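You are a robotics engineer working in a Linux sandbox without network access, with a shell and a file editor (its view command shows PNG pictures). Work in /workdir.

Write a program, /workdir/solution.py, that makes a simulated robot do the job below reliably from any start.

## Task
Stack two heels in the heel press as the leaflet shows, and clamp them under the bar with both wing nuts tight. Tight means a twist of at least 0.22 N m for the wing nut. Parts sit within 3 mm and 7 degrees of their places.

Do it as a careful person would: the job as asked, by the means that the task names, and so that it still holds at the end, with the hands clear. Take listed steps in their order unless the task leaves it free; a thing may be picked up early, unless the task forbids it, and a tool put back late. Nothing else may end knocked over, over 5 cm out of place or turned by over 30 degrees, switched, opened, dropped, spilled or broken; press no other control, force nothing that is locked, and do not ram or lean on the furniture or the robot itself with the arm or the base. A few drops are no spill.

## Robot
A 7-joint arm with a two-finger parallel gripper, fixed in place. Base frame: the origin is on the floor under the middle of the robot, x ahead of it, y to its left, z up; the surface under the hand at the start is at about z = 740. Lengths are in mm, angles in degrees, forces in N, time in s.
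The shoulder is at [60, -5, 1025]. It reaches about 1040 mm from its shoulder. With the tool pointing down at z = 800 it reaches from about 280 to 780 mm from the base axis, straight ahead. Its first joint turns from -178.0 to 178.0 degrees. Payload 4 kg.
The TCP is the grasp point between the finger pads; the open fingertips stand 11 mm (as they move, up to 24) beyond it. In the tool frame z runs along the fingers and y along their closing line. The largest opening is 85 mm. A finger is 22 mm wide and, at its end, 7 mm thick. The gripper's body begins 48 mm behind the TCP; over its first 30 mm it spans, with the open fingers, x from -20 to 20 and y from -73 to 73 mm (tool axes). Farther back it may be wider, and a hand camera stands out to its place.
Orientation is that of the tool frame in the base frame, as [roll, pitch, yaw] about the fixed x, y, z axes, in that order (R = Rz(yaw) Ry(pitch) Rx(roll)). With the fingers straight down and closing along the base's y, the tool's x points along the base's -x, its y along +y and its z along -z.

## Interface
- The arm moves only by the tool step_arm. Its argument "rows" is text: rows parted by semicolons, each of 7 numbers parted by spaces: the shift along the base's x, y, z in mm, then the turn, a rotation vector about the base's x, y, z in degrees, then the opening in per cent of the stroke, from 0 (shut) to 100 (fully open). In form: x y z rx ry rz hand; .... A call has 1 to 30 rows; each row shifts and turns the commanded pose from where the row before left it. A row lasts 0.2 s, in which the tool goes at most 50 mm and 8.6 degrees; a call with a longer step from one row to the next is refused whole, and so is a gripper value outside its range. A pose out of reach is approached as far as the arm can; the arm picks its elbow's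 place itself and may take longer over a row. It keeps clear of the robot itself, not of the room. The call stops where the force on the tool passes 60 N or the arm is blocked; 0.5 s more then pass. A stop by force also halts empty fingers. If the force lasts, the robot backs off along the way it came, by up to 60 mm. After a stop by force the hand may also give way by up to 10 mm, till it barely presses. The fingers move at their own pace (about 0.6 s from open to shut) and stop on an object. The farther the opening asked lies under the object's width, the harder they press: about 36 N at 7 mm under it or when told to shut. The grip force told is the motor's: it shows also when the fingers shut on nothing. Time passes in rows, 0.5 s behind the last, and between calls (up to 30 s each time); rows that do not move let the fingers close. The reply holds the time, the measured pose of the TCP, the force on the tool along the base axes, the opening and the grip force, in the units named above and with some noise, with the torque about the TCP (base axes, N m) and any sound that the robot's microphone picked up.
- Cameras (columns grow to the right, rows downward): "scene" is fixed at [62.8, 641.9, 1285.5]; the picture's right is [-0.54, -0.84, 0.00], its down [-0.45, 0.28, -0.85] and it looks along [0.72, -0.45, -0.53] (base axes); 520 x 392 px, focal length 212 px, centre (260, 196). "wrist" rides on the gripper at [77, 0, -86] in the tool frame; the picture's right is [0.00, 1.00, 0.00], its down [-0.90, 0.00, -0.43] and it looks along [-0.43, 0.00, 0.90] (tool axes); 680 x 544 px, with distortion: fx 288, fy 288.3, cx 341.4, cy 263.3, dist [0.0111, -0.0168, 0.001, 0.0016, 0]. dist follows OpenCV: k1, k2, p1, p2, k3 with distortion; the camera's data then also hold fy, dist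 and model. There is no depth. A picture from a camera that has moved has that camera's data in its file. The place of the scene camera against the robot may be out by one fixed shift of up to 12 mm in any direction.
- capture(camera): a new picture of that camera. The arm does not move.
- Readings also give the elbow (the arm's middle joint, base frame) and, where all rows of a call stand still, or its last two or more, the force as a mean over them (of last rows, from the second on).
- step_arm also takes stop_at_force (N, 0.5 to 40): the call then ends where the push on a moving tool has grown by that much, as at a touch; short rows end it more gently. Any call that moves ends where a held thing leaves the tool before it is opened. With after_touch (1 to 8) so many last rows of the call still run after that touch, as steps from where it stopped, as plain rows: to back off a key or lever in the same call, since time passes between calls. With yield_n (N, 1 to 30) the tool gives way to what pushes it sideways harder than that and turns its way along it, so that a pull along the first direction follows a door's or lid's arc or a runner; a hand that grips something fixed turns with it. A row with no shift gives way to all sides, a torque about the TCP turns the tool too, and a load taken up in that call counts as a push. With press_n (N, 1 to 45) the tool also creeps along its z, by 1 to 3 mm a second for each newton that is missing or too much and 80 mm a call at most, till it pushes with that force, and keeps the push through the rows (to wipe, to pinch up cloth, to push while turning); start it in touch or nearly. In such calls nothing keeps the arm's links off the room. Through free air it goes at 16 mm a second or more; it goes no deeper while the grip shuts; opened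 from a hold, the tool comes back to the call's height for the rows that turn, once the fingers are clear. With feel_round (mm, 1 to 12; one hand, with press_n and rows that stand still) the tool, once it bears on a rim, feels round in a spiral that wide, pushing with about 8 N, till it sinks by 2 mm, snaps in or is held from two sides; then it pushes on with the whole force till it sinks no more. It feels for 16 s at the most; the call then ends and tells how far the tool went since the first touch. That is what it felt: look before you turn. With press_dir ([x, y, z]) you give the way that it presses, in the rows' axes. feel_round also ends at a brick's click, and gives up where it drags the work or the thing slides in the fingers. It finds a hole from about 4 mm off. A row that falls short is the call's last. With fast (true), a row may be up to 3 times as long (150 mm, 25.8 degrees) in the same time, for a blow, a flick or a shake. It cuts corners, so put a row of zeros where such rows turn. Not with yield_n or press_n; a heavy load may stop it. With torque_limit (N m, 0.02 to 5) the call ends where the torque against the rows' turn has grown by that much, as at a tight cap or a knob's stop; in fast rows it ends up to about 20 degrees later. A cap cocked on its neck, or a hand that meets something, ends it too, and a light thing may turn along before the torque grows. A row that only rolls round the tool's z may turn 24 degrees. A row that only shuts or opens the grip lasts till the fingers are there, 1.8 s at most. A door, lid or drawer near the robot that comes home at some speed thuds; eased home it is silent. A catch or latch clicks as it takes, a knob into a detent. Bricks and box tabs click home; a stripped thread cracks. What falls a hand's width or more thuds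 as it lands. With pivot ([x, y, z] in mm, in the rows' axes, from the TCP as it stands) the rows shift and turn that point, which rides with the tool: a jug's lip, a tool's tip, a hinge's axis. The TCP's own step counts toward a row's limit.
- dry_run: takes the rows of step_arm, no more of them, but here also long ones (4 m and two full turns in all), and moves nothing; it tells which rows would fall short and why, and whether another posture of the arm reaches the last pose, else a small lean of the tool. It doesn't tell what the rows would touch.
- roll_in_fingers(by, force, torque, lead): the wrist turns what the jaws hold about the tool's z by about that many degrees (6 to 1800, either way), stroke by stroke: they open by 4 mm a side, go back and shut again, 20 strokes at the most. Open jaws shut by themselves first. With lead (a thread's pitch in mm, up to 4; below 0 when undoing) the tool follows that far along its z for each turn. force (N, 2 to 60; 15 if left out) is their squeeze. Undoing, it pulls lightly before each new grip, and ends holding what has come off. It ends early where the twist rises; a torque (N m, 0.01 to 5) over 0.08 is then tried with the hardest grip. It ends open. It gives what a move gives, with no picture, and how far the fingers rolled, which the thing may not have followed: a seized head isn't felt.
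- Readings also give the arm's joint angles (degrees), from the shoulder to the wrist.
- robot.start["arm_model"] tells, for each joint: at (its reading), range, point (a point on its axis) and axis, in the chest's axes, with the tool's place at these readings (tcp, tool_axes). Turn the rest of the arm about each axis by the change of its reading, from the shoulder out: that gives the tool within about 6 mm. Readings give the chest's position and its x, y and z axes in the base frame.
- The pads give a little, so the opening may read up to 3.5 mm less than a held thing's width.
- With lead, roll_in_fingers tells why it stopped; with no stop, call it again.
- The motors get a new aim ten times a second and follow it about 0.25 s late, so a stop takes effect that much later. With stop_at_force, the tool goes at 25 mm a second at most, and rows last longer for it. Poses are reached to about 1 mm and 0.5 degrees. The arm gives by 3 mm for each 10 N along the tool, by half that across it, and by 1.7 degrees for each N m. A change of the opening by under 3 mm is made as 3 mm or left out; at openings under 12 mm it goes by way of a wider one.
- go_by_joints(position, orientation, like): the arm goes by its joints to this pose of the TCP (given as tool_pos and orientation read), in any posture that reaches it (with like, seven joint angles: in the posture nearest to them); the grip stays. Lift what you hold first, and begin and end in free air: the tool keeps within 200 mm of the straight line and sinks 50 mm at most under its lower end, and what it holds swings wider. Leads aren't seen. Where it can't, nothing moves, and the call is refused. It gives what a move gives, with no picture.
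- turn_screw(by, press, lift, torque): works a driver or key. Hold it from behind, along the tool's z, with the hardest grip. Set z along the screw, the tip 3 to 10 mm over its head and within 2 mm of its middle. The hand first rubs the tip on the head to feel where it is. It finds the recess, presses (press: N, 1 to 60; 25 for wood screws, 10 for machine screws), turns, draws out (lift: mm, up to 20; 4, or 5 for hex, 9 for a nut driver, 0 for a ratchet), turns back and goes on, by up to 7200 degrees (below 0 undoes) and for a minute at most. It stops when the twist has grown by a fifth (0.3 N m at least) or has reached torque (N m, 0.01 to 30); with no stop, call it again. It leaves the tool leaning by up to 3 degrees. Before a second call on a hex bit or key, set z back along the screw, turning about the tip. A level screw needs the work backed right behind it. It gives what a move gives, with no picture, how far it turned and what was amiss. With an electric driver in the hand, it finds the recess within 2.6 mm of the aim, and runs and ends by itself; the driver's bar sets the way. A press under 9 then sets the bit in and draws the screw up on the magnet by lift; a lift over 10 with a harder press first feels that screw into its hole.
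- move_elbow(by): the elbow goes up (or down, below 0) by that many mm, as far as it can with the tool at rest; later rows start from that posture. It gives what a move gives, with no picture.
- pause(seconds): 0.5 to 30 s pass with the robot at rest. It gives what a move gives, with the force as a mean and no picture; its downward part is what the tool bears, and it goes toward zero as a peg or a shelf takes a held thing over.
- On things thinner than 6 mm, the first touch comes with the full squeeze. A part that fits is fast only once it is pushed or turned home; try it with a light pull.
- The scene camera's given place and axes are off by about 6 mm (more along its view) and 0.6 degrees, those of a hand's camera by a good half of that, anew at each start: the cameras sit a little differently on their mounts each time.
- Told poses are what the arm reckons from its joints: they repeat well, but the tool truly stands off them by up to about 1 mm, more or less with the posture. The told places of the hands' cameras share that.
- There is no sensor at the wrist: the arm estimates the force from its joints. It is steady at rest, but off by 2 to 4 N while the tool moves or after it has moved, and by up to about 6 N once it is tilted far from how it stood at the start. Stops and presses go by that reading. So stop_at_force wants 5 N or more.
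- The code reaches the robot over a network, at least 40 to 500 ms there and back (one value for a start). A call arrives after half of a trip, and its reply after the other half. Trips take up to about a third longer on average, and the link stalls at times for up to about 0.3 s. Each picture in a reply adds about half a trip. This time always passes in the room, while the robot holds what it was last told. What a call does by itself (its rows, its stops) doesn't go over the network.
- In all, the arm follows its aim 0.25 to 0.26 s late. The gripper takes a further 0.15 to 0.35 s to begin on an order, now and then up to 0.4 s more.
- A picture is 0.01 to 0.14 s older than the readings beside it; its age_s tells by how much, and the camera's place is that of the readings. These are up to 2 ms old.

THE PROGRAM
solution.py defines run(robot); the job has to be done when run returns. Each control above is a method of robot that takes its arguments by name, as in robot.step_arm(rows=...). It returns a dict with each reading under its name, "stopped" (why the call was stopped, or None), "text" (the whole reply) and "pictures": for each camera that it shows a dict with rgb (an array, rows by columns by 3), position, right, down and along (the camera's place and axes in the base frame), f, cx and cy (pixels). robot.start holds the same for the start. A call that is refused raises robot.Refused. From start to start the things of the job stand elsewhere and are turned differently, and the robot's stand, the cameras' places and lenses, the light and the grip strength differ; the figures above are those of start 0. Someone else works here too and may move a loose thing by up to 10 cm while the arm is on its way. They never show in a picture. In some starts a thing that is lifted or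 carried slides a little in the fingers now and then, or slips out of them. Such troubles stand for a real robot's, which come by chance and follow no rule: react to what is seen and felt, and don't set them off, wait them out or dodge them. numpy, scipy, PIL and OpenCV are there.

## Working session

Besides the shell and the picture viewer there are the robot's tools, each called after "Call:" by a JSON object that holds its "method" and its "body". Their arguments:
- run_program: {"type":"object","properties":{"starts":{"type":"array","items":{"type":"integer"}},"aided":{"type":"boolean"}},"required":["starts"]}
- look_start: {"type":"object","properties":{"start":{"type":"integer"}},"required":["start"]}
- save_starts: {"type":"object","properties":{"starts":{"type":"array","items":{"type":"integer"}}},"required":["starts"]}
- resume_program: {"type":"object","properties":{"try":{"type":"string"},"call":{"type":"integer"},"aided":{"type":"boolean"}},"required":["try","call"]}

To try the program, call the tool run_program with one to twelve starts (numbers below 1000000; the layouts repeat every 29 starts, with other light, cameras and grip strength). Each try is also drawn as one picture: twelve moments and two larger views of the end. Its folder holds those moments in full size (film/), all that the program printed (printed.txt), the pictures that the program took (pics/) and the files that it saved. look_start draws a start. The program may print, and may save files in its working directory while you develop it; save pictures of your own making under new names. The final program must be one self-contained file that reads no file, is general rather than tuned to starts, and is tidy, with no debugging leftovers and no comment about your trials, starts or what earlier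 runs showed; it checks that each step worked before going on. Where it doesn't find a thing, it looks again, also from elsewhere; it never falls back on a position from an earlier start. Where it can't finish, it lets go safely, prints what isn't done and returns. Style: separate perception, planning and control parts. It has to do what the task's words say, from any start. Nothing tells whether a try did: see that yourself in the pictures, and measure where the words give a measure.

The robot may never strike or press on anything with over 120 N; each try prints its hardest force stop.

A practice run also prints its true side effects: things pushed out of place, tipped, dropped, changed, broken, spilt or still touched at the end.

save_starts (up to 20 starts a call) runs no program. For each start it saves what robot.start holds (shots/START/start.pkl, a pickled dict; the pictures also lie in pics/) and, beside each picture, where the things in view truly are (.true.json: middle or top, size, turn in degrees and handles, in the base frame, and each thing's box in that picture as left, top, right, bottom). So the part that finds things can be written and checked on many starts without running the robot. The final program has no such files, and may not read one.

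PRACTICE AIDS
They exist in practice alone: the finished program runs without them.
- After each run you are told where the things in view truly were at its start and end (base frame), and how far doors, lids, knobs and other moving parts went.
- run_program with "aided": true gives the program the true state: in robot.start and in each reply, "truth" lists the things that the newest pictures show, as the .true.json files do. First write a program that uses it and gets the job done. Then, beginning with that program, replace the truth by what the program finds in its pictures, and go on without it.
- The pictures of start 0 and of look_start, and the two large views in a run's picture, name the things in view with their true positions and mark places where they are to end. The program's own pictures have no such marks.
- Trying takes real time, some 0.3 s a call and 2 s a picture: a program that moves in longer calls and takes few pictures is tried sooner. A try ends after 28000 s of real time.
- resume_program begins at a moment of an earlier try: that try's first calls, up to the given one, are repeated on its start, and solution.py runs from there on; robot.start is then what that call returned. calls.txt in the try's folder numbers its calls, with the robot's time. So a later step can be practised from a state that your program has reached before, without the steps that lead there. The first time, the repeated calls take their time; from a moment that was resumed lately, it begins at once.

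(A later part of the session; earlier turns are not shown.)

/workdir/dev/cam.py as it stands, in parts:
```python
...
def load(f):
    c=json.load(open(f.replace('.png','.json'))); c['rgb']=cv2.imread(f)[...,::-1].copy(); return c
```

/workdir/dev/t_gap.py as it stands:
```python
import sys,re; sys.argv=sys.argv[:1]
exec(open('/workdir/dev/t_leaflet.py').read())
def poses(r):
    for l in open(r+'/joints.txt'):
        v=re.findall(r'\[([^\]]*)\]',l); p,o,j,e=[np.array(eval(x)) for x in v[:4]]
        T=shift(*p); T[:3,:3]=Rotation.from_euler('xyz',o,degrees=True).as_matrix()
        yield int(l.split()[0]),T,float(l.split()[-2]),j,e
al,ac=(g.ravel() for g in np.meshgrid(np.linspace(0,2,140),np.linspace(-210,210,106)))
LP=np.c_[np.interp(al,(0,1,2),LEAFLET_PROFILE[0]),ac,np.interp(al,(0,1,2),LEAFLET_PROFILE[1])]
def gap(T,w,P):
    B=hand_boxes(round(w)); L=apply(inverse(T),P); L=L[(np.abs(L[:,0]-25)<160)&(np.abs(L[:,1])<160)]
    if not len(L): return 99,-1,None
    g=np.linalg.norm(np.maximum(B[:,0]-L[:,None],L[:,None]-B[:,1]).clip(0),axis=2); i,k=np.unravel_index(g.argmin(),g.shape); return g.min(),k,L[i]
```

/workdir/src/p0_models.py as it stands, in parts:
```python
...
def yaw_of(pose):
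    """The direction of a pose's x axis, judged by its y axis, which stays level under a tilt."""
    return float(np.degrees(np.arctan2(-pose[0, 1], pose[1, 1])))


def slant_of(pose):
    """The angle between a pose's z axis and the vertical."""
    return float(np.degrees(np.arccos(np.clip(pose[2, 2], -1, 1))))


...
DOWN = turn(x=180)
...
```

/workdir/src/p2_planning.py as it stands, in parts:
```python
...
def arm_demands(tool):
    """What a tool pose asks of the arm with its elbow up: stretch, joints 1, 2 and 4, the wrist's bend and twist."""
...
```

Call:
{"method": "run_program", "body": {"starts": [23,3]}}

```text
start 23: the program ran to its end; ended at 1897 s after 924 calls; force stops 0; side effects: none; picture: runs/053_start23/film.png
truly, at the start (base frame, mm): largest heel lift middle [67.0, 688.0, 744.0], turned -36.0 degrees; large heel lift middle [447.0, 126.0, 744.0], turned -39.0 degrees; medium heel lift middle [63.0, 802.0, 744.0], turned 167.0 degrees; small heel lift middle [460.0, 351.0, 744.0], turned 162.0 degrees; rubber heel tip middle [30.0, 479.0, 744.0], turned 63.0 degrees; largest heel lift middle [511.0, 453.0, 744.0], turned -38.0 degrees; large heel lift middle [161.0, 841.0, 744.0], turned -71.0 degrees; medium heel lift middle [646.0, 369.0, 744.0], turned 102.0 degrees; small heel lift middle [94.0, 527.0, 744.0], turned 46.0 degrees; rubber heel tip middle [622.0, 267.0, 744.0], turned -15.0 degrees; press bar middle [322.0, 271.0, 746.0], turned 109.0 degrees; wing nut middle [167.0, 665.0, 748.0], turned 29.0 degrees; wing nut middle [343.0, 580.0, 748.0], turned -153.0 degrees; heel cushion middle [754.0, 69.0, 748.0], turned -45.0 degrees
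truly, at the end (base frame, mm): largest heel lift middle [341.0, 488.0, 760.0], turned -45.0 degrees; large heel lift middle [275.0, 552.0, 769.0], turned -46.0 degrees; medium heel lift middle [-163.0, 161.0, 50.0], turned -101.0 degrees; small heel lift middle [460.0, 351.0, 744.0], turned 162.0 degrees; rubber heel tip middle [30.0, 479.0, 744.0], turned 63.0 degrees; largest heel lift middle [276.0, 553.0, 760.0], turned -45.0 degrees; large heel lift middle [340.0, 486.0, 769.0], turned -45.0 degrees; medium heel lift middle [274.0, 550.0, 778.0], turned -45.0 degrees; small heel lift middle [94.0, 527.0, 744.0], turned 46.0 degrees; rubber heel tip middle [622.0, 267.0, 744.0], turned -15.0 degrees; press bar middle [322.0, 271.0, 746.0], turned 109.0 degrees; wing nut middle [167.0, 665.0, 748.0], turned 29.0 degrees; wing nut middle [343.0, 580.0, 748.0], turned -153.0 degrees; heel leaflet middle [512.0, 687.0, 873.0], turned -50.0 degrees
Trouble: the fingers did not shut on the medium heel lift as they should.
Trouble: the arm did not get through (stopped in row 18: the held thing left the tool; the commanded pose is now the measured one).
Trouble: the arm did not get through (it fell short).
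Trouble: the arm did not get through (it fell short).
Trouble: the arm did not get through (it fell short).
Trouble: the arm did not get through (it fell short).
Trouble: the arm did not get through (it fell short).
Trouble: the arm did not get through (it fell short).
Trouble: the arm did not get through (it fell short).
Trouble: the arm did not get through (it fell short).
Trouble: the arm did not get through (it fell short).
Trouble: the arm did not get through (it fell short).
Trouble: the arm did not get through (it fell short).
Trouble: the arm did not get through (it fell short).
Trouble: the arm did not get through (it fell short).
Trouble: the arm did not get through (it fell short).
Trouble: the arm did not get through (it fell short).
Trouble: the arm did not get through (it fell short).
Trouble: the arm did not get through (it fell short).
Trouble: the arm did not get through (it fell short).
Trouble: the arm did not get through (it fell short).
Trouble: the arm did not get through (it fell short).
Trouble: no medium heel lift was found.
Trouble: the arm did not get through (it fell short).
Trouble: the arm did not get through (it fell short).
Trouble: no medium heel lift was found.
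Trouble: the arm did not get through (it fell short).
Trouble: no medium heel lift was found.
Trouble: the arm did not get through (it fell short).
Trouble: the arm did not get through (it fell short).
Trouble: no medium heel lift was found.
Trouble: the arm did not get through (it fell short).
Trouble: the arm did not get through (it fell short).
Trouble: no medium heel lift was found.
Trouble: the arm did not get through (it fell short).
Trouble: the arm did not get through (it fell short).
Trouble: no medium heel lift was found.
Not done: fit the medium heel lift on the right; fit the small heel lift on the left; fit the small heel lift on the right; fit the rubber heel tip on the left; fit the rubber heel tip on the right; fit the press bar; fit the wing nut on the left; fit the wing nut on the right; tighten the wing nuts.

start 3: the program ran to its end; ended at 177 s after 75 calls; force stops 0; side effects: none; picture: runs/053_start3/film.png
truly, at the start (base frame, mm): largest heel lift middle [498.0, 337.0, 744.0], turned 72.0 degrees; large heel lift middle [435.0, -140.0, 744.0], turned -24.0 degrees; medium heel lift middle [621.0, 250.0, 744.0], turned 141.0 degrees; small heel lift middle [514.0, -373.0, 744.0], turned 42.0 degrees; rubber heel tip middle [488.0, 231.0, 744.0], turned 141.0 degrees; largest heel lift middle [603.0, -337.0, 744.0], turned -119.0 degrees; large heel lift middle [532.0, 155.0, 744.0], turned 2.0 degrees; medium heel lift middle [436.0, -398.0, 744.0], turned 81.0 degrees; small heel lift middle [427.0, -62.0, 744.0], turned -102.0 degrees; rubber heel tip middle [582.0, -451.0, 744.0], turned 157.0 degrees; press bar middle [670.0, -101.0, 746.0], turned 90.0 degrees; wing nut middle [608.0, 168.0, 748.0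], turned -139.0 degrees; wing nut middle [460.0, 7.0, 748.0], turned -14.0 degrees
truly, at the end (base frame, mm): largest heel lift middle [587.0, -4.0, 760.0], turned -90.0 degrees; large heel lift middle [435.0, -140.0, 744.0], turned -24.0 degrees; medium heel lift middle [621.0, 250.0, 744.0], turned 141.0 degrees; small heel lift middle [514.0, -373.0, 744.0], turned 42.0 degrees; rubber heel tip middle [488.0, 231.0, 744.0], turned 141.0 degrees; largest heel lift middle [599.0, -276.0, 744.0], turned -119.0 degrees; large heel lift middle [532.0, 155.0, 744.0], turned 2.0 degrees; medium heel lift middle [436.0, -398.0, 744.0], turned 81.0 degrees; small heel lift middle [427.0, -62.0, 744.0], turned -102.0 degrees; rubber heel tip middle [582.0, -451.0, 744.0], turned 157.0 degrees; press bar middle [670.0, -101.0, 746.0], turned 90.0 degrees; wing nut middle [608.0, 168.0, 748.0], turned -139.0 degrees; wing nut middle [460.0, 7.0, 748.0], turned -14.0 degrees; heel leaflet middle [836.0, -115.0, 873.0], turned -85.0 degrees
Trouble: the arm did not get through (stopped in row 6: the held thing left the tool; the commanded pose is now the measured one).
Trouble: no clear way was found for the hand.
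Trouble: no clear way was found for the hand.
Trouble: no clear way was found for the hand.
Trouble: no clear way was found for the hand.
Trouble: no clear way was found for the hand.
Trouble: no clear way was found for the hand.
Trouble: no clear way was found for the hand.
Not done: fit the largest heel lift on the right; fit the large heel lift on the left; fit the large heel lift on the right; fit the medium heel lift on the left; fit the medium heel lift on the right; fit the small heel lift on the left; fit the small heel lift on the right; fit the rubber heel tip on the left; fit the rubber heel tip on the right; fit the press bar; fit the wing nut on the left; fit the wing nut on the right; tighten the wing nuts.
```

```bash
cd /workdir; n=$(grep -n "left the tool" runs/053_start23/log.txt | head -1 | cut -d: -f1); grep -n "DEV" -A12 runs/053_start23/log.txt | cut -c1-150 | head -16;  echo; sed -n "$((n-12)),$((n+14))p" runs/053_start23/log.txt | cut -c1-190; c=$(sed -n "${n}p" runs/053_start23/log.txt | sed 's/\[\([0-9]*\)\].*/\1/'); awk -v c=$c '$1>=c-4 && $1<=c+1' runs/053_start23/joints.txt | cut -c1-170
```

```text
[122] parts small[93, 528] small[458, 350] rubber[621, 267] medium[64, 804] wing[165, 666] press[321, 272] wing[343, 581] rubber[29, 478] medium[737, 369]
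[122] === advance medium heel lift 4 clock 274.0 real 215 joints [  7.  39. -55.  61.  38.  77. -21.]
[125] rest measure medium heel lift moved [-0.86 -1.97 -0.21 -0.01  0.   -0.15]
[125] take medium heel lift [ 62.99 801.87 744.31] slant 0 tilt 25 roll 0   pinch 180 50 open 64.0
[128]    stop_a=8 pos [63.0, 801.7, 764.6] F [0.9, -2.1, 1.6] T [0.17, 0.29, 0.13] w 64.1 
[130] set down slant 0 tool slant 25
[133]    stop_a=6 pos [173.0, 444.1, 763.8] F [0.8, -1.1, -0.6] T [0.16, 0.2, 0.01] w 49.9 stopped in row 19: touch
[135] === advance medium heel lift 4 clock 307.9 real 237 joints [ 22.  43. -65. 120.  62.  28. -20.]
[138] rest measure medium heel lift moved [-0.48  0.77 -0.6   0.01 -0.06  0.46]
[138] take medium heel lift [172.99 444.17 744.03] slant 0 tilt 0 roll 0   pinch 90 51 open 65.0
[141]    stop_a=8 pos [173.4, 443.9, 762.1] F [-0.2, -0.4, 0.3] T [0.03, 0.18, 0.09] w 64.4 
[144] held medium heel lift sup 0.76 seen 0.96 moved [ 0.34 -0.37  0.   -0.06 -0.16  0.76] w 50.8
[145]     pos [270.0, 546.4, 864.8] F [-0.7, 0.3, 0.7] T [-0.08, -0.11, 0.0] w 38.3 stopped in row 18: the held thing left the tool
[145]    SOUND heard: thud
[145] TROUBLE in advance the arm did not get through (stopped in row 18: the held thing left the tool; the commanded pose is now the measured one)
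[145] RECOVER 38.3 42 True
[147] search [[270. 546. 865.]
 [173. 444. 744.]] missing ['medium heel lift']
[157] inspect-inplace medium heel lift sup 0.00 seen 0.00 moved [0. 0. 0. 0. 0. 0.]
[157] inspect medium heel lift [201. 238. 760.] 4 None
[167] inspect-inplace medium heel lift sup 0.00 seen 0.00 moved [0. 0. 0. 0. 0. 0.]
[167] inspect medium heel lift [179. 203. 760.] 4 None
[185] parts small[93, 528] small[458, 350] rubber[621, 267] wing[165, 666] press[321, 272] wing[343, 581] rubber[29, 478] medium[737, 369]
[185] === advance medium heel lift 4 clock 395.0 real 312 joints [ -76.  -11. -139.  122.  -12.   34.    7.]
[187] TROUBLE in advance the arm did not get through (it fell short)
[187] RECOVER 64.4 64.0 False
[189] search [[190. 364. 941.]] missing ['medium heel lift']
141 step_arm [173.4, 443.9, 762.1] [-180.0, 0.1, 16.0] [54.8, 48.0, -32.3, 103.0, 37.7, 40.2, -92.2] [244.2, 250.1, 1309.2] 64.4 319.7
142 step_arm [173.2, 443.9, 761.9] [179.7, -0.2, 16.0] [55.3, 48.0, -32.0, 102.9, 37.8, 40.5, -92.6] [241.9, 252.1, 1309.0] 50.8 321.6
143 step_arm [172.8, 444.0, 864.9] [179.7, -0.2, 16.0] [50.5, 38.6, -39.8, 98.3, 29.8, 54.3, -86.1] [230.0, 196.1, 1355.9] 50.8 324.0
145 step_arm [270.0, 546.4, 864.8] [179.5, -0.4, 130.6] [42.7, 61.0, -62.9, 69.7, 52.9, 77.6, 29.3] [334.1, 241.1, 1233.9] 38.3 328.7
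146 step_arm [269.8, 546.4, 864.5] [179.7, -0.4, 130.5] [42.8, 61.0, -62.9, 69.6, 52.9, 77.7, 29.2] [333.9, 241.8, 1234.1] 42.3 330.1
```

View /workdir/runs/053_start23/film.png

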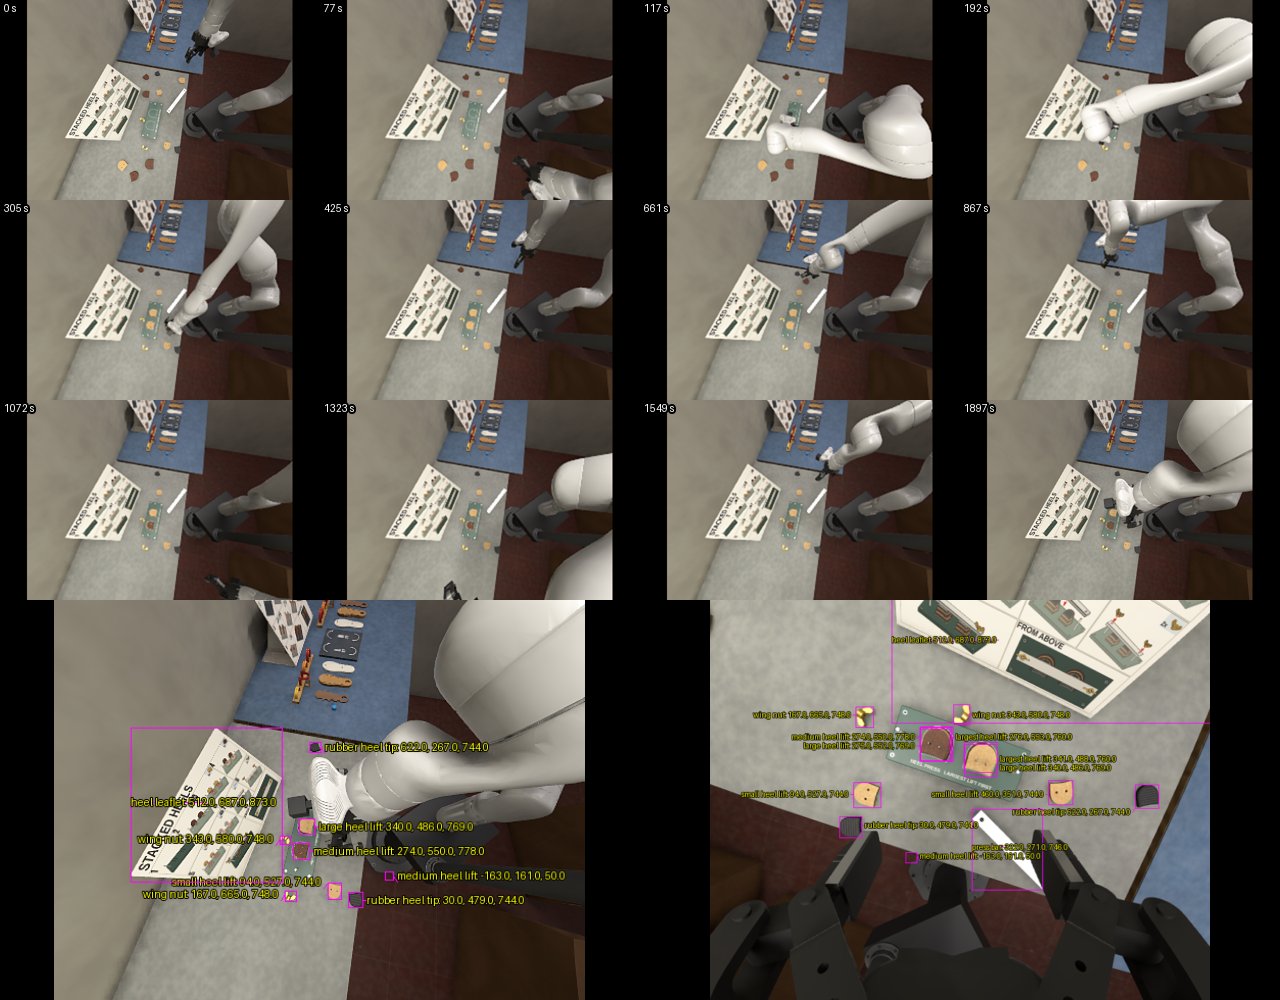

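```bash
cd /workdir; cat > /tmp/a.py <<'E'
exec(open('/workdir/dev/t_gap.py').read())
r='runs/053_start23'
for n,T,w,j,e in poses(r):
    if 146<=n<=235: print(n,T[:3,3].round(),'h %.0f t %.0f'%(yaw_of(T@DOWN),180-slant_of(T)),j.round(),'elbow',e.round(),'span %.0f'%arm_demands(T)[0])
d=pickle.load(open('shots/0/start.pkl','rb')); print([(q['range']) for q in d['arm_model']['joints']] if isinstance(d['arm_model'],dict) and 'joints' in d['arm_model'] else d['arm_model'])
E
python3 /tmp/a.py | sed 's/  */ /g; s/\. / /g; s/\.\]/]/g' | cut -c1-400; grep -c "fell short" runs/0[45]*/printed.txt | grep -v ":0"; sed -n '/^def viewpoints/,/^def hover_for/p' src/p2_planning.py
```

```text
146 [270 546 864] h 130 t 0 [ 43 61 -63 70 53 78 29] elbow [ 334 242 1234] span 602
147 [270 546 864] h 130 t 0 [ 43 61 -63 70 53 78 29] elbow [ 334 242 1234] span 602
148 [ 245 481 1080] h 69 t 18 [ 28 27 -64 84 31 68 -24] elbow [ 227 79 1403] span 546
150 [295 241 925] h 59 t 0 [ -2 26 -64 115 28 56 -17] elbow [ 237 -16 1406] span 396
152 [158 322 924] h 59 t 0 [ 27 24 -62 115 26 55 -42] elbow [ 215 68 1410] span 395
154 [318 123 925] h 59 t 0 [-34 21 -74 123 26 53 4] elbow [ 177 -90 1419] span 354
156 [ 43 284 924] h 59 t 0 [ 39 17 -65 123 20 51 -56] elbow [ 154 66 1430] span 353
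158 [ 156 376 1080] h 76 t 18 [-10 9 -94 103 12 60 -11] elbow [ 115 -22 1442] span 456
160 [273 205 924] h 60 t 0 [ -8 18 -64 122 21 52 -8] elbow [ 184 -27 1426] span 362
162 [135 286 924] h 59 t 0 [ 24 18 -62 122 20 52 -38] elbow [ 176 42 1427] span 362
164 [296 87 924] h 59 t 0 [-44 12 -72 128 15 49 22] elbow [ 110 -63 1438] span 327
166 [ 21 250 924] h 59 t 0 [ -44 -5 -135 128 -5 48 -29] elbow [ 20 16 1444] span 328
168 [ 196 389 1033] h 63 t 12 [ -70 -11 -131 102 -10 59 5] elbow [ 17 73 1437] span 465
169 [ 196 389 1033] h 63 t 12 [ -70 -11 -131 102 -10 59 5] elbow [ 17 72 1437] span 465
170 [ 196 389 1033] h 63 t 12 [ -70 -11 -131 102 -10 59 5] elbow [ 17 72 1437] span 464
171 [ 196 389 1033] h 63 t 12 [ -70 -11 -131 102 -10 59 5] elbow [ 17 72 1437] span 464
172 [ 196 389 1033] h 63 t 12 [ -70 -11 -131 102 -10 59 5] elbow [ 17 72 1437] span 464
173 [ 196 389 1033] h 63 t 12 [ -70 -11 -131 102 -10 59 5] elbow [ 17 72 1437] span 464
174 [ 196 389 1033] h 63 t 12 [ -70 -11 -131 102 -10 59 5] elbow [ 17 72 1437] span 464
175 [ 196 389 1033] h 63 t 12 [ -70 -11 -131 102 -10 59 5] elbow [ 17 72 1437] span 464
176 [ 196 389 1033] h 63 t 12 [ -70 -11 -131 102 -10 59 5] elbow [ 17 72 1437] span 464
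177 [ 196 389 1033] h 63 t 12 [ -70 -11 -131 102 -10 59 5] elbow [ 17 72 1437] span 464
178 [ 196 389 1033] h 63 t 12 [ -70 -11 -131 102 -10 59 5] elbow [ 17 72 1437] span 464
179 [ 196 389 1033] h 63 t 12 [ -70 -11 -131 102 -10 59 5] elbow [ 17 72 1437] span 464
180 [ 211 382 1011] h 64 t 14 [ -74 -11 -133 106 -11 53 10] elbow [ 22 76 1437] span 444
181 [187 389 981] h 66 t 15 [ -77 -11 -141 112 -10 45 7] elbow [ 25 75 1438] span 416
182 [187 389 981] h 66 t 15 [ -77 -11 -141 112 -10 45 7] elbow [ 25 75 1438] span 416
183 [187 389 981] h 66 t 15 [ -77 -11 -141 112 -10 45 7] elbow [ 25 75 1438] span 416
184 [203 375 974] h 65 t 16 [ -79 -10 -140 114 -11 43 10] elbow [ 29 72 1439] span 403
185 [190 364 941] h 62 t 17 [ -76 -11 -139 122 -12 34 7] elbow [ 24 76 1437] span 366
186 [190 364 941] h 62 t 17 [ -76 -11 -139 122 -12 34 7] elbow [ 24 76 1437] span 365
187 [190 364 941] h 62 t 17 [ -76 -11 -139 122 -12 34 7] elbow [ 24 76 1437] span 365
188 [190 364 941] h 62 t 17 [ -76 -11 -139 122 -12 34 7] elbow [ 24 76 1437] span 365
189 [190 364 941] h 62 t 17 [ -76 -11 -139 122 -12 34 7] elbow [ 24 76 1437] span 365
190 [ 167 298 1080] h 70 t 18 [ -68 14 -145 113 12 61 -10] elbow [ 81 -97 1434] span 412
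192 [302 143 924] h 47 t 0 [-31 26 -81 124 31 56 -20] elbow [ 205 -100 1407] span 350
194 [184 252 924] h 47 t 0 [ 5 20 -73 124 25 53 -45] elbow [ 200 1 1422] span 350
196 [299 22 925] h 47 t 0 [-64 34 -98 130 39 62 -9] elbow [ 147 -211 1378] span 318
198 [ 65 241 924] h 47 t 0 [ 17 11 -78 130 14 49 -58] elbow [ 135 12 1439] span 319
200 [433 39 924] h 18 t 0 [-42 38 -74 109 40 65 -29] elbow [ 240 -176 1362] span 429
202 [382 191 924] h 18 t 0 [-16 35 -69 109 37 63 -50] elbow [ 284 -73 1374] span 428
204 [372 -66 924] h 18 t 0 [-68 37 -84 118 41 64 -17] elbow [ 141 -234 1365] span 381
206 [272 238 925] h 18 t 0 [ -5 26 -71 118 30 56 -64] elbow [ 239 -24 1405] span 381
208 [ 272 450 1080] h 65 t 18 [ 17 32 -80 87 42 72 -34] elbow [ 272 53 1385] span 533
210 [172 359 924] h 85 t 0 [ 24 41 -78 108 44 69 -33] elbow [ 314 102 1345] span 430
212 [ 13 373 925] h 85 t 0 [ 50 38 -74 108 41 66 -54] elbow [ 232 187 1360] span 431
214 [244 262 925] h 85 t 0 [ -1 41 -88 118 45 69 -22] elbow [ 333 -18 1345] span 382
216 [-75 290 924] h 85 t 0 [ 61 29 -74 118 33 58 -67] elbow [ 164 169 1396] span 383
218 [333 201 924] h 50 t 0 [-17 39 -82 115 43 66 -33] elbow [ 305 -86 1356] span 399
220 [210 304 925] h 50 t 0 [ 12 34 -76 115 38 63 -55] elbow [ 289 36 1376] span 399
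222 [336 81 924] h 50 t 0 [-44 42 -94 123 45 68 -21] elbow [ 247 -201 1344] span 355
224 [ 91 286 925] h 50 t 0 [ 25 22 -75 123 27 54 -65] elbow [ 205 55 1416] span 355
226 [ 300 231 1080] h 44 t 18 [ -39 32 -120 110 40 75 -45] elbow [ 222 -149 1384] span 423
228 [ 67 495 1080] h 89 t 18 [ 40 35 -85 87 46 75 -37] elbow [ 248 144 1373] span 531
230 [238 324 924] h 74 t 0 [ 11 43 -81 110 46 70 -35] elbow [ 338 44 1338] span 424
232 [ 85 369 924] h 74 t 0 [ 37 39 -77 110 43 67 -57] elbow [ 276 150 1354] span 424
234 [290 214 924] h 74 t 0 [-14 45 -93 119 48 71 -25] elbow [ 339 -82 1329] span 377
{'at': [5.33, 13.02, -33.9, 87.29, 7.3, 81.89, 140.43], 'range': [[-175.0, 175.0], [-126.0, 126.0], [-175.0, 175.0], [2.0, 145.0], [-175.0, 175.0], [-117.0, 117.0], [-175.0, 175.0]], 'point': [[60.0, 0.0, -128.4], [60.5, -5.4, 0.0], [108.3, -7.3, 205.0], [151.5, 2.1, 410.7], [306.7, 138.5, 382.2], [387.4, 205.4, 367.3], [387.3, 205.6, 199.8]], 'axis': [[0.0, 0.0, 1.0], [-0.0929, 0.9957, 0.0], [-0.
runs/044_start146/printed.txt:4
runs/051_start23/printed.txt:1
runs/053_start23/printed.txt:29
def viewpoints(scene, point):
    """Up to four poses from which the camera sees a place closely and from different sides."""
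    frame, obstacles = level(point[0], point[1], scene.travel_z + 60, azimuth(point)), scene.obstacles()
    pairs = ((-40, 95, 18), (-180, -70, 18), (50, -80, 0), (-40, -160, 0), (-250, -110, 30), (130, -60, -10))
    poses = [frame @ tool_pose((x, side * y, 0), 0, tilt) for x, y, tilt in pairs for side in (1, -1)]
    return [pose for pose in poses if reachable(pose) and clearance(pose, STROKE, obstacles, scene.floor) > 5][:4]


def hover_for(scene, tool):
```

```bash
cd /workdir; ls; wc -l src/*
```

```text
dev
pics
runs
shots
solution.py
src
start0
   428 src/p0_models.py
   597 src/p1_perception.py
   536 src/p2_planning.py
   116 src/p3_control.py
   552 src/p4_job.py
  2229 total
```

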